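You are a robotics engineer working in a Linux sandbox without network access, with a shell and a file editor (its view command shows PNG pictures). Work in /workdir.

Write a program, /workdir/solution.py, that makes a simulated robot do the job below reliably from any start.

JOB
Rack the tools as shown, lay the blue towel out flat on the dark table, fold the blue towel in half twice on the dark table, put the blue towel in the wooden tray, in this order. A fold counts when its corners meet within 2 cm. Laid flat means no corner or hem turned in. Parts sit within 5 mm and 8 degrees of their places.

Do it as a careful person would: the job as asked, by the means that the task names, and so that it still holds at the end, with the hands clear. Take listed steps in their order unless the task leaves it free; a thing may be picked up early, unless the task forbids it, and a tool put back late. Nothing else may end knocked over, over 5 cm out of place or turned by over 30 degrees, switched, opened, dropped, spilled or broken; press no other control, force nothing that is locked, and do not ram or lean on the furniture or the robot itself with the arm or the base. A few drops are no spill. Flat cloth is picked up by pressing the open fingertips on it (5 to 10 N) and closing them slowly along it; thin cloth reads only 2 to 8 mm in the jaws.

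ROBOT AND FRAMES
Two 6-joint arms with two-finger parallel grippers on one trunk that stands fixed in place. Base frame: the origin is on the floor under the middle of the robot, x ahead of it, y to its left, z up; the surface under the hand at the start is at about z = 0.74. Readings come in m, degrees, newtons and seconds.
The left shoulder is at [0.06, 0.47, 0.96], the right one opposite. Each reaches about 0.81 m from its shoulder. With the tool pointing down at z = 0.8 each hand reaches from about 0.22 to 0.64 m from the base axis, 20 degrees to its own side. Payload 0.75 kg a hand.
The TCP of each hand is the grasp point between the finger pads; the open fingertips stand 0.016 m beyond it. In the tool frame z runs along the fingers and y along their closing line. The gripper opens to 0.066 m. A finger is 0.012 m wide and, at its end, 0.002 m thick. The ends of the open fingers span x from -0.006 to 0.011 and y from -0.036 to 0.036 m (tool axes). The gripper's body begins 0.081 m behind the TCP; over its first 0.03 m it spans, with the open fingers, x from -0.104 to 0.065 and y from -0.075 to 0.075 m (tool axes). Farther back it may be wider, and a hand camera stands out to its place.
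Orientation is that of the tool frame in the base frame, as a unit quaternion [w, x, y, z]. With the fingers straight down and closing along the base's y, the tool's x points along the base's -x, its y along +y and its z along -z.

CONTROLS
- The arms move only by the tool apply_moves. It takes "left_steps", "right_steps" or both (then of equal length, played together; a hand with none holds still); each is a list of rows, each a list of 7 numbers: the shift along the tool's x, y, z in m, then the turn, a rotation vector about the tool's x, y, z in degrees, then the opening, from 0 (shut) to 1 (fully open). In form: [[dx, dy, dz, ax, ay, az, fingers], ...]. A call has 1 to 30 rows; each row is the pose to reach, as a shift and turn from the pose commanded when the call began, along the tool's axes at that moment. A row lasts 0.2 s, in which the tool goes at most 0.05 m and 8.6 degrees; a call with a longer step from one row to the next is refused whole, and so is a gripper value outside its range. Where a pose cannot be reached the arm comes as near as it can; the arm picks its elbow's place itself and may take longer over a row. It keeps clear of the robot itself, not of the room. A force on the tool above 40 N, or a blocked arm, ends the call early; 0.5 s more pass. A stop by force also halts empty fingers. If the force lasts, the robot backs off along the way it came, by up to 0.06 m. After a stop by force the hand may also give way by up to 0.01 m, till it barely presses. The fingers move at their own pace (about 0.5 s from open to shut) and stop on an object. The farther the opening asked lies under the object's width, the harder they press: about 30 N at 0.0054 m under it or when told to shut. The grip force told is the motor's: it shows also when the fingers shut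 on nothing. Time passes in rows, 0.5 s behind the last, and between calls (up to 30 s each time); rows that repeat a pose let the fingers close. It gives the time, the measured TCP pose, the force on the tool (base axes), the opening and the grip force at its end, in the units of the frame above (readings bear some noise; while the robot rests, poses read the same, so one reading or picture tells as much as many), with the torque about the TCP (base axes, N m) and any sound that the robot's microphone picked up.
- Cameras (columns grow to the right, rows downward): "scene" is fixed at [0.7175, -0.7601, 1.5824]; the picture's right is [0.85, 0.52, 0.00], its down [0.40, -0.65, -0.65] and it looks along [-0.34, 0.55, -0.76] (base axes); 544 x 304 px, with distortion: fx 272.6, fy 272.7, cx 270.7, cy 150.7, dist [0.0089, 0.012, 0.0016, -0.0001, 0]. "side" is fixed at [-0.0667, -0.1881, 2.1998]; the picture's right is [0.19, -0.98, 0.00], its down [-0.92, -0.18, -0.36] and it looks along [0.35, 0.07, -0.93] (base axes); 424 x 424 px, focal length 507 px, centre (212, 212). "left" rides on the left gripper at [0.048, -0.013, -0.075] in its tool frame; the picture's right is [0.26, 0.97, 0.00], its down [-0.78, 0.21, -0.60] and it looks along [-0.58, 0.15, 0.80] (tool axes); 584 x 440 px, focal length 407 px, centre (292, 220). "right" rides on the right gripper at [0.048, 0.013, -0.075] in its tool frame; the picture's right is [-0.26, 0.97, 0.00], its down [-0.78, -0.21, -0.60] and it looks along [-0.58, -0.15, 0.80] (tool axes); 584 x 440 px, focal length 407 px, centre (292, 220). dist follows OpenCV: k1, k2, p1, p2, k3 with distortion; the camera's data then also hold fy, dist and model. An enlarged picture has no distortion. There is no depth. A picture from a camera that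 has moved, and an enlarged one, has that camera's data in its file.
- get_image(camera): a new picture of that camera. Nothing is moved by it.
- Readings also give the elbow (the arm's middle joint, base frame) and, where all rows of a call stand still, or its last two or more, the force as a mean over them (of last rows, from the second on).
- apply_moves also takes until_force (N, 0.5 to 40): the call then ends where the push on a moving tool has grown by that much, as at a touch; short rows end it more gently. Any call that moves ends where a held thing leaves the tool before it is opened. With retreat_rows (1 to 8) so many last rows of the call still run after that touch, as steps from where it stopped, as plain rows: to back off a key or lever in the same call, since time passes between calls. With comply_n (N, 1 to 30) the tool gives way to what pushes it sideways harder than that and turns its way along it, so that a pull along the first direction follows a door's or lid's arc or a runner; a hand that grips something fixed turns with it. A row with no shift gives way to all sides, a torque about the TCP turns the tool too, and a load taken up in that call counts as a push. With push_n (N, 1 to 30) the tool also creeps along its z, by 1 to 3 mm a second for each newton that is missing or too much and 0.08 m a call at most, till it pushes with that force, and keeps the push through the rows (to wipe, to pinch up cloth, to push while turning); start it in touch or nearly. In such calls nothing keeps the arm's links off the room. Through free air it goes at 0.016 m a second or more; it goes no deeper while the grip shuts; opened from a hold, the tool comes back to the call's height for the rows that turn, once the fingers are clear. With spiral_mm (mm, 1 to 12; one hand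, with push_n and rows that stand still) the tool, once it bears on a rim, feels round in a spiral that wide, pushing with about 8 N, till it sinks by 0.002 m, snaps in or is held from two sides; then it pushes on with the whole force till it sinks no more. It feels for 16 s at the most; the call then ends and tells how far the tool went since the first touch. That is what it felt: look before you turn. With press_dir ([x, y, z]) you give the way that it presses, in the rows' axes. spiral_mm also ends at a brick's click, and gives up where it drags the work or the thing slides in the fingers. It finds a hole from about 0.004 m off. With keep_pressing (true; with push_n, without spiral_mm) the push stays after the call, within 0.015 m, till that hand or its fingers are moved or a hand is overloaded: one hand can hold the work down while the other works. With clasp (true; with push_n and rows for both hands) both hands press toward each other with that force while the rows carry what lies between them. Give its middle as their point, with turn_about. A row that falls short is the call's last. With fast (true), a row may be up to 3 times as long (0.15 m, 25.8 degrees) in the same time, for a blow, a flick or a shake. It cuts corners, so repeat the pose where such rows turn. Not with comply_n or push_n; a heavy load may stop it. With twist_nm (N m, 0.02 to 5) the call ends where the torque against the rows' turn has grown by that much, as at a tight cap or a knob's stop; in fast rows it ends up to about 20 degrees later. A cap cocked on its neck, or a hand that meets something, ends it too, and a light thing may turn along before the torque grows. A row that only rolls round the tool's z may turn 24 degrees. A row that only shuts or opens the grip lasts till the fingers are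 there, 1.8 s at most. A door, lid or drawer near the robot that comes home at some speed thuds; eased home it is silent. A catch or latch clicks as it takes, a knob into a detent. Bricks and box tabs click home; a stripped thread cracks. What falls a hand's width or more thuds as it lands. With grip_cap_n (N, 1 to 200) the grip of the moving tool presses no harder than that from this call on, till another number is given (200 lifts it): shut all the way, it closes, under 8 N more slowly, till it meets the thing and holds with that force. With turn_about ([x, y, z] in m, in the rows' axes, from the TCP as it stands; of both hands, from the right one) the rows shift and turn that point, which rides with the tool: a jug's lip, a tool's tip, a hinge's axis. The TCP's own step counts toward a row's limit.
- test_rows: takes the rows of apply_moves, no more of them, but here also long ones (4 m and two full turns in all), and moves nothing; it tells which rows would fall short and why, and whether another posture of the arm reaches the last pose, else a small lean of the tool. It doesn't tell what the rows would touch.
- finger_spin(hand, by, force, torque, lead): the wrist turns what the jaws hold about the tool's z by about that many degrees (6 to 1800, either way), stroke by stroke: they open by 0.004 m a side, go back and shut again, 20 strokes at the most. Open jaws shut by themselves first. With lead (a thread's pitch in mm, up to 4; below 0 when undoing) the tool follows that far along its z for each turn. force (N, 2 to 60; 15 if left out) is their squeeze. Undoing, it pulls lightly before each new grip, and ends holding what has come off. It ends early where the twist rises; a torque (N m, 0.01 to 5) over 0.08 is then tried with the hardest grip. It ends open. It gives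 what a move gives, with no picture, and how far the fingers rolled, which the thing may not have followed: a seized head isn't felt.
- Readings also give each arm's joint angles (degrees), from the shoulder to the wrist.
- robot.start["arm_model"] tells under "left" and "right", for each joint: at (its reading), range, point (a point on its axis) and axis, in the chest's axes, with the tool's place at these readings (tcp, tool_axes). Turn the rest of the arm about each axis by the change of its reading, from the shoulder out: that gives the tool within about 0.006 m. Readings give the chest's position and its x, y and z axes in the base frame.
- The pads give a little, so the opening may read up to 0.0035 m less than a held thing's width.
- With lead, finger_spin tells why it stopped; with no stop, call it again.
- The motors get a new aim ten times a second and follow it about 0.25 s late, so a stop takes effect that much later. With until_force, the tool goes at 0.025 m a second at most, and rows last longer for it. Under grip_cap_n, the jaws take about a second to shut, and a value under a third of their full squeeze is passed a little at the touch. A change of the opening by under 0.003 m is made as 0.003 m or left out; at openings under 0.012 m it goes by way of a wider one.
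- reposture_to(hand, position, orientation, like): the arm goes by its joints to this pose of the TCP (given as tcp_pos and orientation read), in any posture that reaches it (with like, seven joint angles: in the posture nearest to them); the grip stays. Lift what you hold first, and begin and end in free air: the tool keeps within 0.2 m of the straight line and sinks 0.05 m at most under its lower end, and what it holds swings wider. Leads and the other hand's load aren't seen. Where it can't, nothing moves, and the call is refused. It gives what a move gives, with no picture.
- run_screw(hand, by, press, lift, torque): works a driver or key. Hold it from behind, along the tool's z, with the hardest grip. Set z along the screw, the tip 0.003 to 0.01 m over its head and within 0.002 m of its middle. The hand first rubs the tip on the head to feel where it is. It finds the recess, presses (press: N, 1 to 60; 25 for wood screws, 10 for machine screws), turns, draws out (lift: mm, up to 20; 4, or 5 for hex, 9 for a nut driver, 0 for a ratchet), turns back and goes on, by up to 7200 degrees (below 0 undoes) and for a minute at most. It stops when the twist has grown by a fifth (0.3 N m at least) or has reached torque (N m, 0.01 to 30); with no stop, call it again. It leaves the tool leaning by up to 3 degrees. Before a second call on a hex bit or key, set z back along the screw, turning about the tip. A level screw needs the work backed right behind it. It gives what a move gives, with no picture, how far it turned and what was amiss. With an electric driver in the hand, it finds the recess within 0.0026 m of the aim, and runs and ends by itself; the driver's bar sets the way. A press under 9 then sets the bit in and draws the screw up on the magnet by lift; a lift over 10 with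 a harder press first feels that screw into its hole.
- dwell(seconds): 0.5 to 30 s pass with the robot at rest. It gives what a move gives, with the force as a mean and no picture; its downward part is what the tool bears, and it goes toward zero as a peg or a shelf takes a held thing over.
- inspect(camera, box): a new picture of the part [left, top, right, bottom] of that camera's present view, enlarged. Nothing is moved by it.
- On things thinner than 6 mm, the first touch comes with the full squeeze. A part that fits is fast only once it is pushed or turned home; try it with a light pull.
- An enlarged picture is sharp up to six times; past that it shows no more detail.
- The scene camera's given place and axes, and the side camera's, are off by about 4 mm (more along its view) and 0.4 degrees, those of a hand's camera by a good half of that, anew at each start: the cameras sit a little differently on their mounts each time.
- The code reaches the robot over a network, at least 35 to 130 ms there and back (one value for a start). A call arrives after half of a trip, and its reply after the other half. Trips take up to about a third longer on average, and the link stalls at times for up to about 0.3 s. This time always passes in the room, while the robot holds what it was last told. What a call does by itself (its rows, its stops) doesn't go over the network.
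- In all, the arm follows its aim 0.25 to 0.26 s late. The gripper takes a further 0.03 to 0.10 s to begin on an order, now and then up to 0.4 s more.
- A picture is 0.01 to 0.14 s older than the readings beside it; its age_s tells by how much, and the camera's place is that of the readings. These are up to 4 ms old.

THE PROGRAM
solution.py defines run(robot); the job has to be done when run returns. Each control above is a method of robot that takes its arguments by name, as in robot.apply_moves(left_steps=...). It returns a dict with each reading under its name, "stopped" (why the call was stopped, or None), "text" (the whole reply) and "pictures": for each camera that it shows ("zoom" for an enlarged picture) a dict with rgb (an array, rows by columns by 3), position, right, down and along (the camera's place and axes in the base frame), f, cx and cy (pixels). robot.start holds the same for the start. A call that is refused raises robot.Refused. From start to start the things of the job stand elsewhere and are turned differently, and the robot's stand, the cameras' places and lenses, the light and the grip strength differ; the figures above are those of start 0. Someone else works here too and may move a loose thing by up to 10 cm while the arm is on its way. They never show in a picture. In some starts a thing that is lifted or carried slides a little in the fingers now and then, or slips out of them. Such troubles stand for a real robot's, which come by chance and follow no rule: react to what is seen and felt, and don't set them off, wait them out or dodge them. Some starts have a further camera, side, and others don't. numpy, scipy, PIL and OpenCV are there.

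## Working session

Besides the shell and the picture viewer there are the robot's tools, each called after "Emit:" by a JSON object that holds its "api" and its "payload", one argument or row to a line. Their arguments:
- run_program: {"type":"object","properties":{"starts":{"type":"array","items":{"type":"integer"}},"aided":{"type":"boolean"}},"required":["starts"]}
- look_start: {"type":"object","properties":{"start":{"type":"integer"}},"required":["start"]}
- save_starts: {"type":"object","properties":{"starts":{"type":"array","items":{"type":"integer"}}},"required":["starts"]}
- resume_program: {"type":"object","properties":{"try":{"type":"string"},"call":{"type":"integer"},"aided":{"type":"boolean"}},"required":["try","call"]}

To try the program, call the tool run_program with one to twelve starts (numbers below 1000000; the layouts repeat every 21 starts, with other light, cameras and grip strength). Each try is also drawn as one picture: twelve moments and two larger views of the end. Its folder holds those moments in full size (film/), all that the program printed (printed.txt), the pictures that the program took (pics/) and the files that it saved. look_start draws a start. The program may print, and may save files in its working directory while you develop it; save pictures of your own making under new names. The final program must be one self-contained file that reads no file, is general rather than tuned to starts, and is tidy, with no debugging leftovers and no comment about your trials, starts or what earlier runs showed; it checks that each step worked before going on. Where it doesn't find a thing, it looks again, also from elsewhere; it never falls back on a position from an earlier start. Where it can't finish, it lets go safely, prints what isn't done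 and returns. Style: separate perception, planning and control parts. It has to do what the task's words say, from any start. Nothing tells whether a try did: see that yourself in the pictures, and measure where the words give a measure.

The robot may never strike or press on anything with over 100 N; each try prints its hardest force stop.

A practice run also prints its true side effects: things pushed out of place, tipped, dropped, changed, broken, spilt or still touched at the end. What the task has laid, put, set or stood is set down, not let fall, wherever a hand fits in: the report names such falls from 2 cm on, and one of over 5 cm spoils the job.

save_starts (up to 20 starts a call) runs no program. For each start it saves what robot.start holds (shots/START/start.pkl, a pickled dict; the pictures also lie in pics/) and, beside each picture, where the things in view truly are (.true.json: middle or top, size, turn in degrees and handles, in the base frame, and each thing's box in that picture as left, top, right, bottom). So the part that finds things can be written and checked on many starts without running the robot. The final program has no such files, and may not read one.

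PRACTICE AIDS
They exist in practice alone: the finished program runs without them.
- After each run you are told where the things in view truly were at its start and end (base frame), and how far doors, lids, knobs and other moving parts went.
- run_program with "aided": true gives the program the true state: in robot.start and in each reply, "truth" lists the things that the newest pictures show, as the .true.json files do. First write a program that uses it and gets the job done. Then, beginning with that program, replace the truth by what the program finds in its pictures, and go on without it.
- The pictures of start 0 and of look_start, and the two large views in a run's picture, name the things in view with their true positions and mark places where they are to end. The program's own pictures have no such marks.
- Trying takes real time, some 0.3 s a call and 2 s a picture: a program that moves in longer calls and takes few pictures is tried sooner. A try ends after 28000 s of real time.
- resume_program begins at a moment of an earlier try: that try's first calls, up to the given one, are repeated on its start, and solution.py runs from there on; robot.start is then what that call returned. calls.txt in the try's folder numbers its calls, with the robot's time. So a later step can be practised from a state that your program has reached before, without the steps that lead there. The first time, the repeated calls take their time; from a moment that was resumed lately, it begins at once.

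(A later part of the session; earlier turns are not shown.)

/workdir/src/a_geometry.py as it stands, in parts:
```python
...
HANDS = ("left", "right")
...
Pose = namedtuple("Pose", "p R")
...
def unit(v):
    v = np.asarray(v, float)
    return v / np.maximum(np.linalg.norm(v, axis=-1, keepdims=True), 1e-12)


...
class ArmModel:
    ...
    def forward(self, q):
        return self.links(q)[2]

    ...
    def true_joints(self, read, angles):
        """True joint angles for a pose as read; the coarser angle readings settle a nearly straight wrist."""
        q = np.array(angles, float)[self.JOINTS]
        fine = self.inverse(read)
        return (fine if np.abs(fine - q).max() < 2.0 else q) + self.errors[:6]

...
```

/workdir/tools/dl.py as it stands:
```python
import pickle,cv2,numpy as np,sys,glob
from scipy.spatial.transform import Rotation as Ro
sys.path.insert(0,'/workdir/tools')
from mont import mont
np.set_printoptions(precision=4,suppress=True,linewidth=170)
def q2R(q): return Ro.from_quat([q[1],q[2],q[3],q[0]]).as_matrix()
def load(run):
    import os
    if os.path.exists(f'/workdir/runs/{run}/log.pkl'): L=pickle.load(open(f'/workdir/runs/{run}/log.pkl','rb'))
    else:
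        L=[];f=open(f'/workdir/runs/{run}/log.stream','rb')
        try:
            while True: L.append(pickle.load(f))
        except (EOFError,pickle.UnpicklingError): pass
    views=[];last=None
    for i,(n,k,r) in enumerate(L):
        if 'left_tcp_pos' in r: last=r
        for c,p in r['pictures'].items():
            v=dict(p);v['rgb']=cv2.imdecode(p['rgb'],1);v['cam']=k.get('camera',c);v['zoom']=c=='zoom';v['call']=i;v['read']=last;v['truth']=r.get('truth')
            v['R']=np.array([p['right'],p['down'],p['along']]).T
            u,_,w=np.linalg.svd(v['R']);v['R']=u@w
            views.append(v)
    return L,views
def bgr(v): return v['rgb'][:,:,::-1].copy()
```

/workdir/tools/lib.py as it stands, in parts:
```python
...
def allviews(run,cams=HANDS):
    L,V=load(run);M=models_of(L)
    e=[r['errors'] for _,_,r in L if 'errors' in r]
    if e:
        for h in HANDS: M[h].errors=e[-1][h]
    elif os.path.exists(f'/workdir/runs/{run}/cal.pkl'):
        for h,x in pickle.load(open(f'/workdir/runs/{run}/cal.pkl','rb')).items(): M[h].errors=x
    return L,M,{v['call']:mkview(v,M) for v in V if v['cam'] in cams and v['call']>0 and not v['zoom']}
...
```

Emit:
{"api": "run_program", "payload": {
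  "starts": [5,26,47,14,35,56,4,25,7,18],
  "aided": true
}}

```text
start 5: the program ran to its end; ended at 331 s after 195 calls; force stops 0; side effects: bar towel is still touched; picture: runs/019_start5/film.png
truly, at the start (base frame, m): tool stand middle [0.597, 0.318, 0.766], turned -91.0 degrees; small shaker middle [0.485, 0.576, 0.789], turned 4.0 degrees; copper jigger middle [0.478, 0.213, 0.776], turned 84.0 degrees; walnut muddler middle [0.361, 0.4, 0.816], turned -65.0 degrees; short bar spoon middle [0.304, 0.413, 0.757], turned -87.0 degrees; strainer top middle [0.469, 0.411, 0.764], turned 60.0 degrees; shaker cap middle [0.407, 0.491, 0.751], turned 174.0 degrees; blue towel middle [0.644, -0.284, 0.76], its own corners [[0.679, -0.314, 0.741], [0.74, -0.245, 0.741], [0.662, -0.233, 0.786], [0.547, -0.405, 0.742]], 23% lying open; dark table top [0.63, 0.0, 0.74], turned -90.0 degrees; wooden tray top [0.386, -0.382, 0.746], turned -87.0 degrees; spoon rest middle [0.304, 0.418, 0.748], turned -87.0 degrees
truly, at the end (base frame, m): tool stand middle [0.597, 0.318, 0.766], turned -91.0 degrees; small shaker middle [0.485, 0.576, 0.789], turned 4.0 degrees; copper jigger middle [0.478, 0.213, 0.776], turned 84.0 degrees; walnut muddler middle [0.361, 0.4, 0.816], turned -65.0 degrees; short bar spoon middle [0.304, 0.413, 0.757], turned -87.0 degrees; strainer top middle [0.469, 0.411, 0.764], turned 60.0 degrees; shaker cap middle [0.407, 0.491, 0.751], turned 174.0 degrees; blue towel middle [0.458, -0.029, 0.743], its own corners [[0.302, 0.133, 0.741], [0.539, 0.143, 0.748], [0.607, -0.207, 0.741], [0.387, -0.156, 0.741]], 90% lying open; dark table top [0.63, 0.0, 0.74], turned -90.0 degrees; wooden tray top [0.386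, -0.382, 0.746], turned -87.0 degrees; wooden tray middle [0.386, -0.382, 0.755], turned -87.0 degrees; spoon rest middle [0.304, 0.418, 0.748], turned -87.0 degrees; leaflet middle [0.831, 0.361, 0.873], turned -87.0 degrees
wall 937 cpu 8

start 26: the program ran to its end; ended at 330 s after 200 calls; force stops 0; side effects: bar towel is still touched; picture: runs/019_start26/film.png
truly, at the start (base frame, m): tool stand middle [0.597, 0.318, 0.766], turned -91.0 degrees; small shaker middle [0.485, 0.576, 0.789], turned 4.0 degrees; copper jigger middle [0.478, 0.213, 0.776], turned 84.0 degrees; walnut muddler middle [0.361, 0.4, 0.816], turned -65.0 degrees; short bar spoon middle [0.304, 0.413, 0.757], turned -87.0 degrees; strainer top middle [0.469, 0.411, 0.764], turned 60.0 degrees; shaker cap middle [0.407, 0.491, 0.751], turned 174.0 degrees; blue towel middle [0.644, -0.284, 0.76], its own corners [[0.679, -0.314, 0.741], [0.74, -0.245, 0.741], [0.662, -0.233, 0.786], [0.547, -0.405, 0.742]], 23% lying open; dark table top [0.63, 0.0, 0.74], turned -90.0 degrees; wooden tray top [0.386, -0.382, 0.746], turned -87.0 degrees; wooden tray middle [0.386, -0.382, 0.755], turned -87.0 degrees; spoon rest middle [0.304, 0.418, 0.748], turned -87.0 degrees
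truly, at the end (base frame, m): tool stand middle [0.597, 0.318, 0.766], turned -91.0 degrees; small shaker middle [0.485, 0.576, 0.789], turned 4.0 degrees; copper jigger middle [0.478, 0.213, 0.776], turned 84.0 degrees; walnut muddler middle [0.361, 0.4, 0.816], turned -65.0 degrees; short bar spoon middle [0.304, 0.413, 0.757], turned -87.0 degrees; strainer top middle [0.469, 0.411, 0.764], turned 60.0 degrees; shaker cap middle [0.407, 0.491, 0.751], turned 174.0 degrees; blue towel middle [0.204, 0.189, 1.015], its own corners [[0.207, 0.197, 0.906], [0.187, 0.17, 0.813], [0.241, 0.213, 0.96], [0.248, 0.187, 1.117]], 16% lying open; dark table top [0.63, 0.0, 0.74], turned -90.0 degrees; wooden tray top [0.386, -0.382, 0.746], turned -87.0 degrees; spoon rest middle [0.304, 0.418, 0.748], turned -87.0 degrees
wall 899 cpu 8

start 47: the program ran to its end; ended at 330 s after 199 calls; force stops 0; side effects: none; picture: runs/019_start47/film.png
truly, at the start (base frame, m): tool stand middle [0.597, 0.318, 0.766], turned -91.0 degrees; small shaker middle [0.485, 0.576, 0.789], turned 4.0 degrees; copper jigger middle [0.478, 0.213, 0.776], turned 84.0 degrees; walnut muddler middle [0.361, 0.4, 0.816], turned -65.0 degrees; short bar spoon middle [0.304, 0.413, 0.757], turned -87.0 degrees; strainer top middle [0.469, 0.411, 0.764], turned 60.0 degrees; shaker cap middle [0.407, 0.491, 0.751], turned 174.0 degrees; blue towel middle [0.644, -0.284, 0.76], its own corners [[0.679, -0.314, 0.741], [0.74, -0.245, 0.741], [0.662, -0.233, 0.786], [0.547, -0.405, 0.742]], 23% lying open; dark table top [0.63, 0.0, 0.74], turned -90.0 degrees; wooden tray top [0.386, -0.382, 0.746], turned -87.0 degrees; wooden tray middle [0.386, -0.382, 0.755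], turned -87.0 degrees; spoon rest middle [0.304, 0.418, 0.748], turned -87.0 degrees
truly, at the end (base frame, m): tool stand middle [0.597, 0.318, 0.766], turned -91.0 degrees; small shaker middle [0.485, 0.576, 0.789], turned 4.0 degrees; copper jigger middle [0.478, 0.213, 0.776], turned 84.0 degrees; walnut muddler middle [0.361, 0.4, 0.816], turned -65.0 degrees; short bar spoon middle [0.304, 0.413, 0.757], turned -87.0 degrees; strainer top middle [0.469, 0.411, 0.764], turned 60.0 degrees; shaker cap middle [0.407, 0.491, 0.751], turned 174.0 degrees; blue towel middle [0.435, -0.032, 0.741], its own corners [[0.288, 0.144, 0.741], [0.553, 0.16, 0.745], [0.577, -0.207, 0.741], [0.32, -0.221, 0.744]], 98% lying open; dark table top [0.63, 0.0, 0.74], turned -90.0 degrees; wooden tray top [0.386, -0.382, 0.746], turned -87.0 degrees; wooden tray middle [0.386, -0.382, 0.755], turned -87.0 degrees; spoon rest middle [0.304, 0.418, 0.748], turned -87.0 degrees; leaflet middle [0.831, 0.361, 0.873], turned -87.0 degrees
wall 1058 cpu 6

start 14: the program ran to its end; ended at 331 s after 201 calls; force stops 0; side effects: none; picture: runs/019_start14/film.png
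truly, at the start (base frame, m): tool stand middle [0.61, 0.401, 0.766], turned 94.0 degrees; small shaker middle [0.394, 0.551, 0.789], turned 128.0 degrees; copper jigger middle [0.36, 0.415, 0.776], turned -30.0 degrees; walnut muddler middle [0.629, 0.554, 0.816], turned -174.0 degrees; short bar spoon middle [0.285, 0.378, 0.757], turned -90.0 degrees; strainer top middle [0.457, 0.412, 0.764], turned -64.0 degrees; shaker cap middle [0.456, 0.268, 0.751], turned 134.0 degrees; blue towel middle [0.626, -0.235, 0.76], its own corners [[0.631, -0.317, 0.744], [0.729, -0.297, 0.741], [0.647, -0.231, 0.798], [0.505, -0.257, 0.741]], 23% lying open; dark table top [0.63, 0.1, 0.74], turned -90.0 degrees; wooden tray top [0.372, -0.237, 0.746], turned -88.0 degrees; wooden tray middle [0.372, -0.237, 0.755], turned -88.0 degrees; spoon rest middle [0.285, 0.382, 0.748], turned -90.0 degrees
truly, at the end (base frame, m): tool stand middle [0.61, 0.401, 0.766], turned 94.0 degrees; small shaker middle [0.394, 0.551, 0.789], turned 128.0 degrees; copper jigger middle [0.36, 0.415, 0.776], turned -30.0 degrees; walnut muddler middle [0.629, 0.554, 0.816], turned -174.0 degrees; short bar spoon middle [0.285, 0.378, 0.757], turned -90.0 degrees; strainer top middle [0.457, 0.412, 0.764], turned -64.0 degrees; shaker cap middle [0.456, 0.268, 0.751], turned 134.0 degrees; blue towel middle [0.51, 0.074, 0.742], its own corners [[0.391, 0.266, 0.744], [0.647, 0.247, 0.742], [0.618, -0.119, 0.742], [0.374, -0.099, 0.741]], 95% lying open; dark table top [0.63, 0.1, 0.74], turned -90.0 degrees; wooden tray top [0.372, -0.237, 0.746], turned -88.0 degrees; wooden tray middle [0.372, -0.237, 0.755], turned -88.0 degrees; spoon rest middle [0.285, 0.382, 0.748], turned -90.0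 degrees; leaflet middle [0.851, 0.315, 0.873], turned -100.0 degrees
wall 899 cpu 10

start 35: the program ran to its end; ended at 333 s after 176 calls; force stops 0; side effects: bar towel is still touched; picture: runs/019_start35/film.png
truly, at the start (base frame, m): tool stand middle [0.61, 0.401, 0.766], turned 94.0 degrees; small shaker middle [0.394, 0.551, 0.789], turned 128.0 degrees; copper jigger middle [0.361, 0.415, 0.776], turned -30.0 degrees; walnut muddler middle [0.629, 0.554, 0.816], turned -174.0 degrees; short bar spoon middle [0.285, 0.377, 0.757], turned -90.0 degrees; strainer top middle [0.457, 0.412, 0.764], turned -64.0 degrees; shaker cap middle [0.456, 0.268, 0.751], turned 134.0 degrees; blue towel middle [0.626, -0.236, 0.76], its own corners [[0.63, -0.317, 0.744], [0.729, -0.297, 0.741], [0.647, -0.232, 0.798], [0.505, -0.258, 0.741]], 23% lying open; dark table top [0.63, 0.1, 0.74], turned -90.0 degrees; wooden tray top [0.372, -0.237, 0.746], turned -88.0 degrees; wooden tray middle [0.372, -0.237, 0.755], turned -88.0 degrees; spoon rest middle [0.285, 0.382, 0.748], turned -90.0 degrees
truly, at the end (base frame, m): tool stand middle [0.61, 0.401, 0.766], turned 94.0 degrees; small shaker middle [0.394, 0.551, 0.789], turned 128.0 degrees; copper jigger middle [0.361, 0.415, 0.776], turned -30.0 degrees; walnut muddler middle [0.629, 0.554, 0.816], turned -174.0 degrees; short bar spoon middle [0.285, 0.377, 0.757], turned -90.0 degrees; strainer top middle [0.457, 0.412, 0.764], turned -64.0 degrees; shaker cap middle [0.456, 0.268, 0.751], turned 134.0 degrees; blue towel middle [0.215, 0.119, 0.938], its own corners [[0.22, 0.277, 1.037], [0.261, 0.189, 0.818], [0.244, -0.027, 1.033], [0.2, 0.052, 0.818]], 19%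 lying open; dark table top [0.63, 0.1, 0.74], turned -90.0 degrees; wooden tray top [0.372, -0.237, 0.746], turned -88.0 degrees; spoon rest middle [0.285, 0.382, 0.748], turned -90.0 degrees; wooden tray middle [0.372, -0.237, 0.755], turned -88.0 degrees
wall 1062 cpu 6

start 56: the program ran to its end; ended at 330 s after 175 calls; force stops 0; side effects: bar towel is still touched; picture: runs/019_start56/film.png
truly, at the start (base frame, m): tool stand middle [0.61, 0.401, 0.766], turned 94.0 degrees; small shaker middle [0.394, 0.551, 0.789], turned 128.0 degrees; copper jigger middle [0.361, 0.415, 0.776], turned -30.0 degrees; walnut muddler middle [0.629, 0.554, 0.816], turned -174.0 degrees; short bar spoon middle [0.285, 0.377, 0.757], turned -90.0 degrees; strainer top middle [0.457, 0.412, 0.764], turned -64.0 degrees; shaker cap middle [0.456, 0.268, 0.751], turned 134.0 degrees; blue towel middle [0.626, -0.236, 0.76], its own corners [[0.63, -0.317, 0.744], [0.729, -0.297, 0.741], [0.647, -0.232, 0.798], [0.505, -0.258, 0.741]], 23% lying open; dark table top [0.63, 0.1, 0.74], turned -90.0 degrees; wooden tray top [0.372, -0.237, 0.746], turned -88.0 degrees; spoon rest middle [0.285, 0.382, 0.748], turned -90.0 degrees; wooden tray middle [0.372, -0.237, 0.755], turned -88.0 degrees
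truly, at the end (base frame, m): tool stand middle [0.61, 0.401, 0.766], turned 94.0 degrees; small shaker middle [0.394, 0.551, 0.789], turned 128.0 degrees; copper jigger middle [0.361, 0.415, 0.776], turned -30.0 degrees; walnut muddler middle [0.629, 0.554, 0.816], turned -174.0 degrees; short bar spoon middle [0.285, 0.377, 0.757], turned -90.0 degrees; strainer top middle [0.457, 0.412, 0.764], turned -64.0 degrees; shaker cap middle [0.456, 0.268, 0.751], turned 134.0 degrees; blue towel middle [0.223, 0.229, 0.995], its own corners [[0.198, 0.22, 0.797], [0.193, 0.247, 0.833], [0.237, 0.19, 1.124], [0.167, 0.209, 1.034]], 8% lying open; dark table top [0.63, 0.1, 0.74], turned -90.0 degrees; wooden tray top [0.372, -0.237, 0.746], turned -88.0 degrees; spoon rest middle [0.285, 0.382, 0.748], turned -90.0 degrees
wall 1042 cpu 7

start 4: the program ran to its end; ended at 330 s after 188 calls; force stops 0; side effects: bar towel is still touched; picture: runs/019_start4/film.png
truly, at the start (base frame, m): tool stand middle [0.583, 0.441, 0.766], turned 70.0 degrees; small shaker middle [0.453, 0.499, 0.789], turned -90.0 degrees; copper jigger middle [0.37, 0.49, 0.776], turned -103.0 degrees; walnut muddler middle [0.312, 0.558, 0.816], turned -27.0 degrees; short bar spoon middle [0.292, 0.31, 0.757], turned -90.0 degrees; strainer top middle [0.447, 0.381, 0.764], turned 92.0 degrees; shaker cap middle [0.551, 0.163, 0.751], turned 43.0 degrees; blue towel middle [0.629, -0.228, 0.762], its own corners [[0.642, -0.298, 0.748], [0.732, -0.254, 0.741], [0.711, -0.175, 0.741], [0.541, -0.28, 0.741]], 20% lying open; dark table top [0.63, 0.05, 0.74], turned -90.0 degrees; wooden tray top [0.367, -0.27, 0.746], turned -90.0 degrees; spoon rest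 middle [0.292, 0.315, 0.748], turned -90.0 degrees; wooden tray middle [0.367, -0.27, 0.755], turned -90.0 degrees
truly, at the end (base frame, m): tool stand middle [0.583, 0.441, 0.766], turned 70.0 degrees; small shaker middle [0.453, 0.499, 0.789], turned -90.0 degrees; copper jigger middle [0.37, 0.49, 0.776], turned -103.0 degrees; walnut muddler middle [0.312, 0.558, 0.816], turned -27.0 degrees; short bar spoon middle [0.292, 0.31, 0.757], turned -90.0 degrees; strainer top middle [0.447, 0.381, 0.764], turned 92.0 degrees; shaker cap middle [0.567, 0.16, 0.751], turned 37.0 degrees; blue towel middle [0.543, -0.084, 0.75], its own corners [[0.481, 0.126, 0.741], [0.497, -0.082, 0.742], [0.639, -0.174, 0.743], [0.516, -0.158, 0.741]], 41% lying open; dark table top [0.63, 0.05, 0.74], turned -90.0 degrees; wooden tray top [0.367, -0.27, 0.746], turned -90.0 degrees; wooden tray middle [0.367, -0.27, 0.755], turned -90.0 degrees; spoon rest middle [0.292, 0.315, 0.748], turned -90.0 degrees
wall 1138 cpu 7

start 25: the program ran to its end; ended at 333 s after 183 calls; force stops 0; side effects: none; picture: runs/019_start25/film.png
truly, at the start (base frame, m): tool stand middle [0.583, 0.441, 0.766], turned 70.0 degrees; small shaker middle [0.453, 0.499, 0.789], turned -90.0 degrees; copper jigger middle [0.37, 0.49, 0.776], turned -103.0 degrees; walnut muddler middle [0.312, 0.558, 0.816], turned -27.0 degrees; short bar spoon middle [0.292, 0.31, 0.757], turned -90.0 degrees; strainer top middle [0.447, 0.381, 0.764], turned 92.0 degrees; shaker cap middle [0.551, 0.163, 0.751], turned 43.0 degrees; blue towel middle [0.629, -0.228, 0.762], its own corners [[0.642, -0.298, 0.748], [0.732, -0.254, 0.741], [0.711, -0.175, 0.741], [0.541,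 -0.28, 0.741]], 20% lying open; dark table top [0.63, 0.05, 0.74], turned -90.0 degrees; wooden tray top [0.367, -0.27, 0.746], turned -90.0 degrees; spoon rest middle [0.292, 0.315, 0.748], turned -90.0 degrees; wooden tray middle [0.367, -0.27, 0.755], turned -90.0 degrees
truly, at the end (base frame, m): tool stand middle [0.583, 0.441, 0.766], turned 70.0 degrees; small shaker middle [0.453, 0.499, 0.789], turned -90.0 degrees; copper jigger middle [0.37, 0.49, 0.776], turned -103.0 degrees; walnut muddler middle [0.312, 0.558, 0.816], turned -27.0 degrees; short bar spoon middle [0.292, 0.31, 0.757], turned -90.0 degrees; strainer top middle [0.447, 0.381, 0.764], turned 92.0 degrees; shaker cap middle [0.551, 0.163, 0.751], turned 43.0 degrees; blue towel middle [0.399, 0.053, 0.746], its own corners [[0.548, -0.073, 0.741], [0.341, -0.098, 0.741], [0.482, 0.16, 0.741], [0.385, 0.252, 0.748]], 58% lying open; dark table top [0.63, 0.05, 0.74], turned -90.0 degrees; wooden tray top [0.367, -0.27, 0.746], turned -90.0 degrees; spoon rest middle [0.292, 0.315, 0.748], turned -90.0 degrees; wooden tray middle [0.367, -0.27, 0.755], turned -90.0 degrees
wall 1096 cpu 6

start 7: the program ran to its end; ended at 330 s after 201 calls; force stops 0; side effects: bar towel is still touched; picture: runs/019_start7/film.png
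truly, at the start (base frame, m): tool stand middle [0.589, 0.232, 0.766], turned 106.0 degrees; small shaker middle [0.436, 0.151, 0.789], turned -167.0 degrees; copper jigger middle [0.566, 0.514, 0.776], turned 152.0 degrees; walnut muddler middle [0.513, 0.417, 0.816], turned 57.0 degrees; short bar spoon middle [0.293, 0.318, 0.757], turned -91.0 degrees; strainer top middle [0.452, 0.247, 0.764], turned -67.0 degrees; shaker cap middle [0.357, 0.331, 0.751], turned 112.0 degrees; blue towel middle [0.653, -0.302, 0.76], its own corners [[0.707, -0.349, 0.742], [0.746, -0.25, 0.752], [0.662, -0.241, 0.781], [0.595, -0.405, 0.741]], 19% lying open; dark table top [0.63, 0.0, 0.74], turned -90.0 degrees; wooden tray top [0.38, -0.399, 0.746], turned -94.0 degrees; wooden tray middle [0.38, -0.399, 0.755], turned -94.0 degrees
truly, at the end (base frame, m): tool stand middle [0.589, 0.232, 0.766], turned 106.0 degrees; small shaker middle [0.436, 0.151, 0.789], turned -167.0 degrees; copper jigger middle [0.566, 0.514, 0.776], turned 152.0 degrees; walnut muddler middle [0.513, 0.417, 0.816], turned 57.0 degrees; short bar spoon middle [0.293, 0.318, 0.757], turned -91.0 degrees; strainer top middle [0.452, 0.247, 0.764], turned -67.0 degrees; shaker cap middle [0.357, 0.331, 0.751], turned 112.0 degrees; blue towel middle [0.459, -0.133, 0.746], its own corners [[0.244, -0.077, 0.741], [0.457, -0.028, 0.741], [0.621, -0.257, 0.741], [0.517, -0.102, 0.744]], 58% lying open; dark table top [0.63, 0.0, 0.74], turned -90.0 degrees; wooden tray top [0.38, -0.399, 0.746], turned -94.0 degrees; wooden tray middle [0.38, -0.399, 0.755], turned -94.0 degrees; spoon rest middle [0.293, 0.323, 0.748], turned -91.0 degrees
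wall 984 cpu 7

start 18: the program ran to its end; ended at 331 s after 190 calls; force stops 0; side effects: none; picture: runs/019_start18/film.png
truly, at the start (base frame, m): tool stand middle [0.559, 0.438, 0.766], turned -72.0 degrees; small shaker middle [0.523, 0.185, 0.789], turned -18.0 degrees; copper jigger middle [0.375, 0.421, 0.776], turned 101.0 degrees; walnut muddler middle [0.41, 0.535, 0.816], turned 24.0 degrees; short bar spoon middle [0.318, 0.263, 0.757], turned -82.0 degrees; strainer top middle [0.417, 0.233, 0.764], turned 6.0 degrees; shaker cap middle [0.339, 0.529, 0.751], turned -34.0 degrees; blue towel middle [0.632, -0.368, 0.76], its own corners [[0.662, -0.415, 0.741], [0.733, -0.332, 0.741], [0.726, -0.373, 0.766], [0.528, -0.458, 0.741]], 25% lying open; dark table top [0.63, 0.0, 0.74], turned -90.0 degrees; wooden tray top [0.39, -0.36, 0.746], turned -90.0 degrees; spoon rest middle [0.317, 0.268, 0.748], turned -82.0 degrees; wooden tray middle [0.39, -0.36, 0.755], turned -90.0 degrees
truly, at the end (base frame, m): tool stand middle [0.559, 0.438, 0.766], turned -72.0 degrees; small shaker middle [0.526, 0.2, 0.789], turned -18.0 degrees; copper jigger middle [0.375, 0.421, 0.776], turned 101.0 degrees; walnut muddler middle [0.41, 0.535, 0.816], turned 24.0 degrees; short bar spoon middle [0.318, 0.263, 0.757], turned -82.0 degrees; strainer top middle [0.417, 0.233, 0.764], turned 6.0 degrees; shaker cap middle [0.339, 0.529, 0.751], turned -34.0 degrees; blue towel middle [0.429, -0.036, 0.742], its own corners [[0.301, 0.146, 0.741], [0.552, 0.144, 0.741], [0.565, -0.219, 0.741], [0.304, -0.211, 0.741]], 97% lying open; dark table top [0.63, 0.0, 0.74], turned -90.0 degrees; wooden tray top [0.39, -0.362,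 0.746], turned -90.0 degrees; wooden tray middle [0.39, -0.362, 0.755], turned -90.0 degrees; spoon rest middle [0.317, 0.268, 0.748], turned -82.0 degrees
wall 997 cpu 7
```

```bash
cd /workdir && cat > tools/o.sh <<'E'
#!/bin/bash
for r in "$@"; do echo "== $r"; grep -v -E "pressed|matches|^  File|^    |hung${X:+|$X}" /workdir/runs/$r/o.txt | sed -E 's/array\(//g; s/np.float[0-9]+//g; s/ +/ /g; s/([0-9]\.[0-9]{3})[0-9]+/\1/g; s/ pos \[[^]]*\] lag \[[^]]*\]//; s/(place|inward|long_edge|flaw)=//g; s/Corner//g; s/\[ /[/g; s/[(),]//g; s/0\.([0-9])/.\1/g; s/ 74[012]\]/]/g; s/^\[([0-9]+) [0-9]+s\] pinched/~/; s/right/R/g; s/left/L/g' | cut -c1-${W:-170} | awk '/^~/{printf "%s ",$0;next}{print}'; done
E
tools/o.sh 019_start{5,26,47,14,35}
```

```text
== 019_start5
[4 7s] MAP area .254 misfit .075 [.274 .139] [2.9 .5 4.0] [679 -314] [740 -245] [662 -233 786] [547 -405] open .23
~ R 2.5/21 [21 42s] tip [.303 .026] [.759 -.650] [1.  .007] 1.087 .417 [305 -160] [308 26 745] [530 -19] [646 -231 743] open .75
~ L 2.5/20 [38 71s] laid [416 69] [343 151] [564 -108] [343 -214] open .55 [[345. 142.] [345. -201.]]
[43 82s] wing [[.565 -.111] [-.973  .230] [-.526 .850] .224] [.534 -.115] [415 69] [343 150] [564 -108] [327 -225] open .57
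~ R .0/27 ~ R .0/26 ~ R 2.2/20 [74 129s] laid [295 163] [540 117] [502 -193] [304 -206] open .89 [[538. 113.] [535. -176.]]
[90 158s] MAP area 1.003 misfit .037 [.381 .285] [1.5 1.1 1.7] [296 163] [562 146 743] [501 -200] [302 -205] open .93
[90 158s] hems [.250 [[.289 .043] 2.0 [.304 -.205] 2.0]]
~ L .0/26 R 2.4/20 ~ L .0/25 ~ L .0/23 [131 229s] MAP area .946 misfit .029 [.371 .267] [2.1 .3 1.2 1.7] [284 146] [541 153] [505 -201] [312 -190] open .88
[131 229s] hems [.255 [[.545 -.12 ] 2.0 [.547 .133] 2.0] .324 [[.288 .145] .267 [.312 -.175] 2.0]]
~ L 2.2/20 R 1.7/21 [149 258s] laid [325 102] [554 163 745] [598 -206] [369 -139] open .87 [[347. 96.] [346. -156.]]
[167 291s] MAP area .961 misfit .062 [.376 .278] [1.3 .3 1.2 2.9] [296 127] [553 163 744] [596 -206] [371 -142] open .9
[167 291s] hems [.369 [[.597 -.209 ] .298 [.557 .158] 1.179] .371 [[.597 -.209 ] .298 [.557 .158] 1.179]]
~ L 2.4/20 R 1.0/4 ~ R .0/8 ~ R .0/8 [195 331s] time cap
== 019_start26
[4 7s] MAP area .252 misfit .074 [.273 .138] [.6 2.6 3.7 2.4] [679 -314] [740 -245] [662 -233 786] [547 -405] open .23
~ R 2.9/8 [21 42s] tip [.303 .023] [.763 -.645] [.998 .061] 1.113 .415 [307 -162] [306 25 746] [677 18] [648 -223] open .87
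~ L 2.2/24 [38 70s] laid [449 60] [349 165] [564 -103] [349 -212] open .54 [[346. 143.] [344. -202.]]
[43 76s] wing [[.565 -.107] [-.975 .218] [-.558 .829] .255] [.547 -.106 ] [449 60] [349 164] [564 -103] [333 -223] open .55
~ R .0/19 ~ R .0/17 ~ R 2.5/3 [66 107s] ! {'stopped': 'stopped in row 4 R hand: the held thing L the tool; the commanded pose is now the measured one'}
[66 107s] LOST
[81 131s] MAP area .581 misfit .160 [.362 .262] [.5 2.8 2.2 2.3 1.3 2.4] [459 64] [332 167] [568 -94] [346 -225] open .56
[81 131s] hems []
~ R .0/19 ~ R 1.1/0 [97 156s] LOST
[110 181s] MAP area .593 misfit .177 [.360 .267] [.3 1.8 1.4 3.2 2.4 2.3 2.3] [461 62] [332 166] [580 -85] [363 -231] open .57
[110 181s] hems []
~ R 2.9/3 [128 215s] tip [.284  -.100] [.967 .253] [.802 .596] 2.447 .372 [333 -107 772] [279 -97 751] [630 7] [642 -229] open .59
~ L 2.9/9 [145 241s] laid [290 91] [313 163 754] [553 -114] [341 -212] open .57 [[339. 146.] [339. -203.]]
[150 248s] wing [[.553 -.115] [-.981  .194] [-.567 .823] .244] [.565 -.079] [288 92] [312 163 754] [552 -112] [324 -224] open .58
~ R .0/3 ~ R .0/19 ~ R 2.2/23 [173 278s] ! {'stopped': 'stopped in row 4 R hand: the held thing L the tool; the commanded pose is now the measured one'}
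[173 278s] LOST
[189 307s] MAP area .608 misfit .164 [.381 .258] [2.7 3.2 3.2 .5 1.7 9.3 3.1] [286 99] [311 180 744] [550 -100] [335 -227] open .59
[189 307s] hems []
~ R 2.9/5 [200 330s] time cap
== 019_start47
[4 7s] MAP area .253 misfit .074 [.273 .139] [.5 2.9] [679 -314] [740 -245] [662 -233 786] [547 -405] open .23
~ R 2.5/23 [21 44s] tip [.321 .036 ] [.681  -.732] [1. 0.] .442 .410 [394 -194] [320 36 746] [558 -6] [645 -224] open .72
~ L 2.5/30 [38 71s] laid [420 60] [341 160] [563 -105] [348 -209] open .57 [[346. 150.] [345. -201.]]
[43 78s] wing [[.564 -.107] [-.968 .250] [-.514 .857] .261] [.542 -.102 ] [419 61] [340 159] [563 -105] [325 -221] open .58
~ R .0/2 ~ R .0/23 ~ R .0/13 [83 138s] MAP area .625 misfit .184 [.359 .275] [.8 .5 1.7 2.6 2.4] [421 63] [331 173] [570 -93] [341 -230 743] open .59
[83 138s] hems [.341 [[.573 -.095] .486 [.359  .165] 2.0]]
~ L 1.8/30 R .0/24 ~ R .0/21 ~ R .0/22 [124 204s] MAP area .636 misfit .171 [.356 .270] [.4 .9 1.2 1.9 2.9] [425 67] [333 166 763] [591 -77] [375 -229 743] open .6
~ R 2.5/18 [141 242s] tip [.299  .010] [.902 -.431] [.999 .026] 1.952 .411 [332 -152] [297 12 745] [666 7] [641 -230] open .81
~ L 2.5/20 [158 269s] laid [503 36] [340 166 746] [550 -94] [343 -214] open .56 [[342. 147.] [341. -206.]]
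[163 276s] wing [[.552 -.095] [-.985  .172] [-.575 .818] .415] [.535 -.107] [503 37] [339 166 747] [550 -93] [323 -225] open .57
~ R .4/3 ~ R .0/23 ~ R 2.2/30 [194 323s] laid [287 144] [542 131 748] [546 -186 748] [314 -220 744] open .93 [[534. 115.] [533. -177.]]
[199 330s] time cap
== 019_start14
[4 6s] MAP area .244 misfit .053 [.224 .153] [3.2 1.4 2.0 2.3] [631 -317 744] [729 -297] [647 -231 798] [505 -257] open .23
~ R 8.7/17 [23 44s] tip [.250 -.043] [.998 .050] [.795 -.606] .615 .389 [258 -41] [462 134] [608 -109 746] [597 -106] open .61
~ L .0/20 ~ L 1.7/26 [47 84s] laid [594 234] [407 182] [533 -67 756] [398 -42] open .48 [[590. 227.] [532. -101.]]
[52 91s] wing [[.392 -.043] [.974  .226] [.490 .871] .424] [.415 -.040] [595 233] [408 184] [546 -60 753] [399 -42] open .51
~ R 2.9/3 [69 117s] laid [421 265] [636 239] [576 -131] [342 -60] open .93 [[396. 240.] [347. -47.]]
[87 149s] MAP area 1.021 misfit .025 [.377 .280] [2.0 .4 .7 .4] [384 287] [625 247] [575 -124] [308 -76] open .96
[87 149s] hems [.378 [[.624  .246] .737 [.569 -.128] .355] .416 [[.569 -.128] .355 [.581 .250] 2.0] .268 [[.349 .182] 2.0 [.300 -.080] .351]]
~ L 2.3/26 R .0/20 ~ R 1.2/2 [104 173s] LOST
[118 198s] MAP area 1.032 misfit .019 [.387 .281 ] [1.1 .3 1.7 3.7 3.2 9.9] [378 275 745] [629 245] [593 -122] [337 -95] open .97
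[118 198s] hems [.334 [[.586 -.121 ] 1.104 [.631 .21 ] 2.0] .281 [[.357 .182] 2.0 [.329 -.097] .336]]
~ L 2.3/8 R 1.7/2 [128 212s] ! {'stopped': 'stopped in row 4 R hand: the held thing L the tool; the commanded pose is now the measured one'}
[128 212s] LOST
[142 237s] MAP area 1.025 misfit .020 [.380 .280] [1.1 1.2 .4 1.4 4.0 3.9] [389 276] [639 244] [603 -119] [348 -93] open .96
[142 237s] hems [.370 [[.387  .272] 1.051 [.340 -.094] .358] .335 [[.597  -.116] 1.210 [.641 .214] 2.0] .304 [[.369  .208] 2.0 [.340 -.094] .358]]
~ L 1.7/3 R 2.9/6 [152 252s] ! {'stopped': 'stopped in row 4 L hand: the held thing L the tool; the commanded pose is now the measured one'}
[152 252s] LOST
[166 277s] MAP area 1.043 misfit .023 [.378 .284] [1.3 .8 .4 2.3 3.2 7.6] [381 266] [638 243] [605 -121] [352 -93] open .97
[166 277s] hems [.361 [[.597 -.12 ] .776 [.634 .24 ] .377] .363 [[.597 -.12 ] .776 [.634 .24 ] .377] .272 [[.359 .176] 2.0 [.346 -.092] 2.0]]
~ L 2.6/6 R .0/21 ~ R 1.2/3 [183 301s] ! {'stopped': 'stopped in row 4 R hand: the held thing L the tool; the commanded pose is now the measured one'}
[183 301s] LOST
[197 326s] MAP area 1.024 misfit .019 [.388 .274] [.4 .8 .6 2.0 4.0 3.8] [391 266 744] [647 247] [618 -119] [374 -99] open .95
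[197 326s] hems [.364 [[.388 .264] .388 [.367 -.099] .551] .265 [[.628 -.048 ] 2.0 [.650 .216 ] 2.0] .365 [[.388 .264] .388 [.367 -.099] .551]]
[201 331s] time cap
== 019_start35
[4 7s] MAP area .241 misfit .053 [.224 .152] [3.3 1.4 2.1 2.4 1.6] [630 -317 744] [729 -297] [647 -232 798] [505 -258] open .23
~ R 4.2/6 [21 40s] tip [.334  .106] [.886  -.463] [.33  -.944] .258 .385 [338 110] [378 35] [601 -130 747] [472 -97] open .38
~ L 1.4/1 [30 54s] LOST
[41 71s] MAP area .403 misfit .070 [.431 .131] [.6 3.2 2.3 1.5 3.7 1.9] [344 104 747] [381 30] [593 -117 749] [476 -100] open .38
~ R .8/0 ~ R .0/1 ~ R 3.1/3 [74 131s] tip [.293 .016] [.964 -.264] [.496 -.867] .339 .371 [656 -135 760] [455 -34] [300 19] [435 55] open .41
~ L 2.8/2 [83 145s] LOST
[94 164s] MAP area .437 misfit .145 [.365 .205] [2.5 .4 2.6 .5] [658 -118 770] [456 -34] [308 14] [436 55] open .42
~ R 2.8/4 [111 202s] tip [.335 .12 ] [.451 -.892] [.846 -.532] 1.571 .391 [336 123 748] [400 58] [630 -141] [494 -94] open .32
~ L 3.4/6 [129 235s] laid [397 287 744] [561 169] [347 -93 743] [517 11] open .48 [[390. 270.] [337. -73.]]
[134 243s] wing [[.32  -.094] [.647 .761] [.943 .331] 1.919 [.529 .017] [-.993 .114 ] [-.428 .903] 1.962] [.390 -.050] [396 287 744] [561 169] [345 -100 744] [517 11] ope
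[136 248s] wing [[.32  -.094] [.648 .761 ] [.942 .333] 1.973 [.530 .015] [-.988 .152] [-.679 -.733] 2.227 [.333 .025] [.967 -.251] [.391 .920] 3.188] [.390 -.050] [396 28
[146 266s] MAP area .507 misfit .103 [.404 .193] [3.4 .3 2.1 2.2 1.8] [411 309] [561 169] [345 -100 744] [517 11] open .5
~ R 12.6/19 [164 307s] tip [.339 .024 ] [.840 -.541] [.634 -.773 ] 2.707 .330 [344 26] [547 111] [640 -128 766] [567 -16] open .4
~ L 2.2/19 [176 333s] time cap
```

```bash
cd /workdir/tools && cat > pin.py <<'E'
import sys
from lib import *
rows=[]
for run in sys.argv[1:]:
    L,M,V=allviews(run)
    for c,(n,k,r2) in enumerate(L):
        if n!='apply_moves' or 'push_n' not in k: continue
        for h in HANDS:
            s=k.get(h+'_steps')
            if not s or not(s[0][6]>.4 and s[-1][6]==0): continue
            def tool(r):
                w,x,y,z=r[h+'_orientation'];rd=Pose(np.array(r[h+'_tcp_pos']),Rotation.from_quat([x,y,z,w]).as_matrix());return M[h].forward(M[h].true_joints(rd,r[h+'_joint angles']))
            t=tool(L[c-1][2]);t2=tool(r2);f=np.sign(s[-1][1]) if abs(s[-1][1])>.005 else 0
            rad=unit(t.p[:2]-M[h].shoulder[:2])
            rows.append((r2[h+'_gripper_width']*1e3,f,np.degrees(np.arcsin(t.R[2,1]))*(f or 1),np.degrees(np.arcsin(t2.R[2,1]))*(f or 1),(f or 1)*t.R[:2,1]@rad,np.degrees(np.arccos(-t.R[2,2])),k['push_n'],(t2.p-t.p)@t.R[:,1]*1e3*(f or 1),h[0],run[9:],c))
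a=np.array([r[:8] for r in rows]);miss=a[:,0]<1.5
print('n',len(a),'miss',miss.sum())
for name,m in (('inward=away',a[:,4]>.3),('side',abs(a[:,4])<=.3),('inward=toward',a[:,4]<-.3)):
    for nm,m2 in (('lean<-1',a[:,2]<-1),('lean0',abs(a[:,2])<=1),('lean>1',a[:,2]>1)):
        q=m&m2
        if q.any(): print(name,nm,'n',q.sum(),'miss',(q&miss).sum(),'lean0 %.1f lean1 %.1f moved %.1f'%tuple(a[q][:,[2,3,7]].mean(0)))
E
python3 pin.py 019_start{5,26,47,14,35,56,4,25,7,18} 016_start{5,26,47,14,35,56,4,25}; cd ..; X="^\[[0-9]+ [0-9]+s\] (hems|wing)" tools/o.sh 019_start{56,4,25,7,18}
```

```text
n 177 miss 60
inward=away lean<-1 n 2 miss 1 lean0 -1.4 lean1 -1.4 moved 19.6
inward=away lean0 n 78 miss 11 lean0 0.3 lean1 0.3 moved 16.3
inward=away lean>1 n 9 miss 4 lean0 2.7 lean1 2.8 moved 17.8
side lean<-1 n 6 miss 4 lean0 -1.9 lean1 -2.2 moved 9.3
side lean0 n 31 miss 9 lean0 0.0 lean1 -0.3 moved 7.4
side lean>1 n 3 miss 3 lean0 1.8 lean1 1.4 moved 3.7
inward=toward lean<-1 n 11 miss 10 lean0 -3.2 lean1 -4.2 moved 9.8
inward=toward lean0 n 28 miss 14 lean0 -0.2 lean1 -0.9 moved 7.1
inward=toward lean>1 n 9 miss 4 lean0 1.5 lean1 0.6 moved 5.9
== 019_start56
[4 7s] MAP area .244 misfit .053 [.223 .153] [3.2 1.3 2.0 2.3 1.9] [630 -317 744] [729 -297] [647 -232 798] [505 -258] open .23
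~ R 2.8/20 [23 45s] tip [.295 .001 ] [.997 .071] [.911 -.410] 1.827 .361 [299 2 751] [482 37 745] [603 -125 743] [572 -108] open .38
~ L 2.2/20 [40 76s] laid [588 212] [352 157] [532 -61 755] [416 -3 744] open .5 [[591. 220.] [532. -95.]]
[55 104s] MAP area .592 misfit .137 [.387 .247] [2.0 2.2 .3 31.4] [600 236] [353 158] [547 -66] [416 -2 744] open .55
~ R 3.1/21 [72 137s] tip [.341 .091] [.949 -.312] [.387 -.922 ] .855 .372 [345 95 745] [353 36] [635 -108 750] [493 -67 743] open .41
~ L .0/25 ~ L 2.2/21 [96 178s] laid [386 236] [533 236] [549 -81 747] [551 70 759] open .47 [[586. 223.] [529. -99.]]
[113 211s] MAP area .503 misfit .157 [.369 .208] [1.9 .3 3.6 9.1 2.6] [388 239] [526 241] [553 -80 753] [561 74 763] open .48
~ R 3.6/21 [130 243s] tip [.330 .065] [.978 -.205] [.561 -.827] .979 .363 [332 67] [362 53 745] [623 -133] [500 -103 745] open .39
~ L 2.5/19 [147 273s] laid [607 237 748] [585 223 749] [545 -87] [507 33 746] open .29 [[586. 222.] [530. -99.]]
[165 312s] MAP area .344 misfit .044 [.385 .114] [2.1 1.0 1.9 2.7 2.0 2.0] [607 245 754] [578 239 761] [514 -107] [507 39 743] open .31
~ R 1.7/20 [175 330s] time cap
== 019_start4
[4 7s] MAP area .209 misfit .040 [.226 .141] [1.9 3.1 1.7 .9 1.3 1.6] [642 -298 748] [732 -254] [711 -175] [541 -280] open .2
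~ R 3.0/21 [21 40s] tip [.429  .041] [.861 -.507] [.913 .407] 2.060 .333 [362 -101] [417 41] [639 -126] [652 -227] open .47
~ L 2.9/21 [38 66s] laid [476 193] [393 228 749] [531 -56] [302 -73 763] open .48 [[361. 223.] [336. -63.]]
~ R .0/26 ~ R .0/24 ~ R .0/26 [78 122s] MAP area .447 misfit .089 [.347 .223] [2.4 1.9 4.1 2.4 9.4 5.9 1.1 32.2 2.9] [475 195] [394 227 750] [540 -50] [292 -82 749] open .51
~ R 2.5/20 [98 168s] tip [.454  .065] [.739 -.673] [.013 -.999] 1.329 .334 [452 -36 757] [450 72] [538 -133] [662 -214 747] open .35
~ L 2.3/20 [116 201s] laid [415 124] [550 238] [365 -61] [526 -102] open .41 [[552. 207.] [525. -86.]]
~ R .0/25 ~ R .0/26 ~ R 2.3/21 [152 255s] laid [591 243] [343 252] [330 -62] [555 -120] open .92 [[361. 225.] [338. -66.]]
[168 283s] MAP area .917 misfit .068 [.376 .289] [2.5 6.2 2.2 .6 2.1 2.5 6.2 .4 38.5] [583 225] [310 253] [276 -105] [536 -131] open .96
~ R 2.5/20 [187 324s] tip [.464  .067] [.806 -.591] [.909 -.415] 7.043 .332 [481 126] [496 -82] [639 -177 743] [516 -158] open .4
[188 330s] time cap
== 019_start25
[4 7s] MAP area .206 misfit .039 [.225 .139] [3.2 1.8 1.6 .8 1.2] [642 -298 748] [732 -254] [711 -175] [541 -280] open .2
~ R 3.1/25 [21 42s] tip [.451 .038] [.317 -.948] [.897 -.441] .536 .315 [386 -47 748] [448 38 743] [625 -111] [657 -214] open .46
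~ L 2.5/25 [38 69s] laid [494 161] [361 237 743] [532 -59] [324 -68] open .48 [[359. 217.] [335. -54.]]
~ R .0/1 ~ R .0/18 ~ R .0/6 [82 136s] MAP area .528 misfit .099 [.341 .243] [2.5 .6 1.8 1.8 2.7 3.3 3.1] [489 165] [366 249] [535 -54] [336 -90] open .52
~ R 2.8/25 [102 179s] tip [.591 -.022] [.376 -.926] [.991 -.133] 1.688 .191 [592 -56] [559 -50] [498 -180 745] [684 -217 748] open .26
~ R 4.5/8 [125 232s] tip [.525  .055] [.489 -.872] [.901 -.433] 1.871 .290 [665 -192 752] [705 -191 755] [472 -146] [520 51] open .31
[132 243s] ! {'L hand out of reach approached as far as the arm can': 'row 6 row 6: joint 2 at its end 1 is at the shoulder; short by .003 m and .0 degrees'}
~ L 2.2/14 [143 266s] laid [549 -80 743] [336 -82] [487 155] [385 246 747] open .54 [[354. 204.] [334. -49.]]
~ R .0/2 ~ R .0/5 ~ R 1.4/4 [171 313s] ! {'stopped': 'stopped in row 4 R hand: the held thing L the tool; the commanded pose is now the measured one'}
[171 313s] LOST
[183 333s] time cap
== 019_start7
[4 6s] MAP area .199 misfit .053 [.228 .131] [2.4 3.2 2.7 .9 1.3 3.3] [707 -349] [746 -250 752] [662 -241 781] [595 -405] open .19
~ R 2.9/29 [21 41s] tip [.352 .013] [.560 -.828] [.985 -.170] .426 .363 [371 -90] [358 14 745] [486 -123 743] [623 -255] open .58
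~ L 2.2/27 [38 67s] laid [494 -35] [344 109] [501 -113 747] [338 -254 743] open .48 [[332. 87.] [333. -240.]]
~ R 2.5/29 [60 100s] laid [286 111] [538 84] [541 -197 757] [313 -148 749] open .81 [[518. 64.] [515. -220.]]
[73 123s] MAP area .910 misfit .039 [.345 .277] [.3 .8 1.1 .9] [289 111] [559 98 744] [549 -209 760] [313 -148 749] open .85
~ L 2.2/28 R 2.5/26 [91 151s] laid [290 109] [536 73] [540 -196 755] [303 -152] open .8 [[524. 52.] [520. -212.]]
[104 171s] MAP area .872 misfit .031 [.332 .277] [4.3 .6 .3 .8] [292 108] [564 84 744] [548 -208 753] [308 -153 743] open .82
~ R .0/22 ~ R 1.4/29 [129 212s] tip [.224 -.036] [.906 -.421] [.387 -.921] .619 .436 [230 -37] [427 -30 770] [594 -260 772] [435 -130] open .47
~ L .0/15 ~ L .0/13 ~ L .0/22 [169 276s] MAP area .491 misfit .106 [.436 .174] [1.1 2.0 2.1 2.6 2.6] [231 -38] [427 -32 772] [591 -281 765] [438 -133] open .47
~ R 2.2/28 [188 312s] tip [.236  -.070] [.925 -.378] [.410 -.911] .561 .409 [242 -70] [456 -26] [620 -257] [516 -102 745] open .58
~ L .0/9 [201 330s] time cap
== 019_start18
[4 9s] MAP area .261 misfit .050 [.221 .151] [2.1 1.2 12.4 2.8 2.7 2.5] [662 -415] [733 -332] [726 -373 766] [528 -458] open .25
~ R 2.3/32 [23 49s] tip [.262 -.029] [.809 -.587] [.983 .182] .257 .416 [336 -100] [268 -31] [638 14] [643 -230] open .78
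~ L 2.3/32 [40 78s] laid [391 40] [346 143] [555 -124] [334 -223] open .53 [[333. 131.] [331. -211.]]
~ R .0/24 ~ R .0/25 ~ R .0/24 [81 142s] MAP area .577 misfit .162 [.355 .259] [.4 2.7 3.1 1.3 2.6 1.3] [390 41] [321 147] [564 -108] [337 -236] open .55
~ R 2.0/32 [99 183s] tip [.352 -.047] [.819 -.572] [.987 .159] .488 .324 [493 -52] [358 -52] [531 -144] [661 -227 774] open .37
~ L 2.0/32 [117 215s] laid [535 14] [352 122] [533 -125] [361 -219 766] open .48 [[336. 103.] [329. -185.]]
~ R 2.0/32 [139 251s] laid [302 153] [543 115] [541 -193] [295 -223] open .93 [[520. 103.] [515. -185.]]
[158 283s] MAP area 1.053 misfit .028 [.377 .278] [.3 .4 .5 2.3] [301 148] [550 132] [566 -228] [296 -226] open .98
~ L .0/25 R 2.3/32 ~ L .0/25 ~ L .0/24 [190 331s] time cap
```

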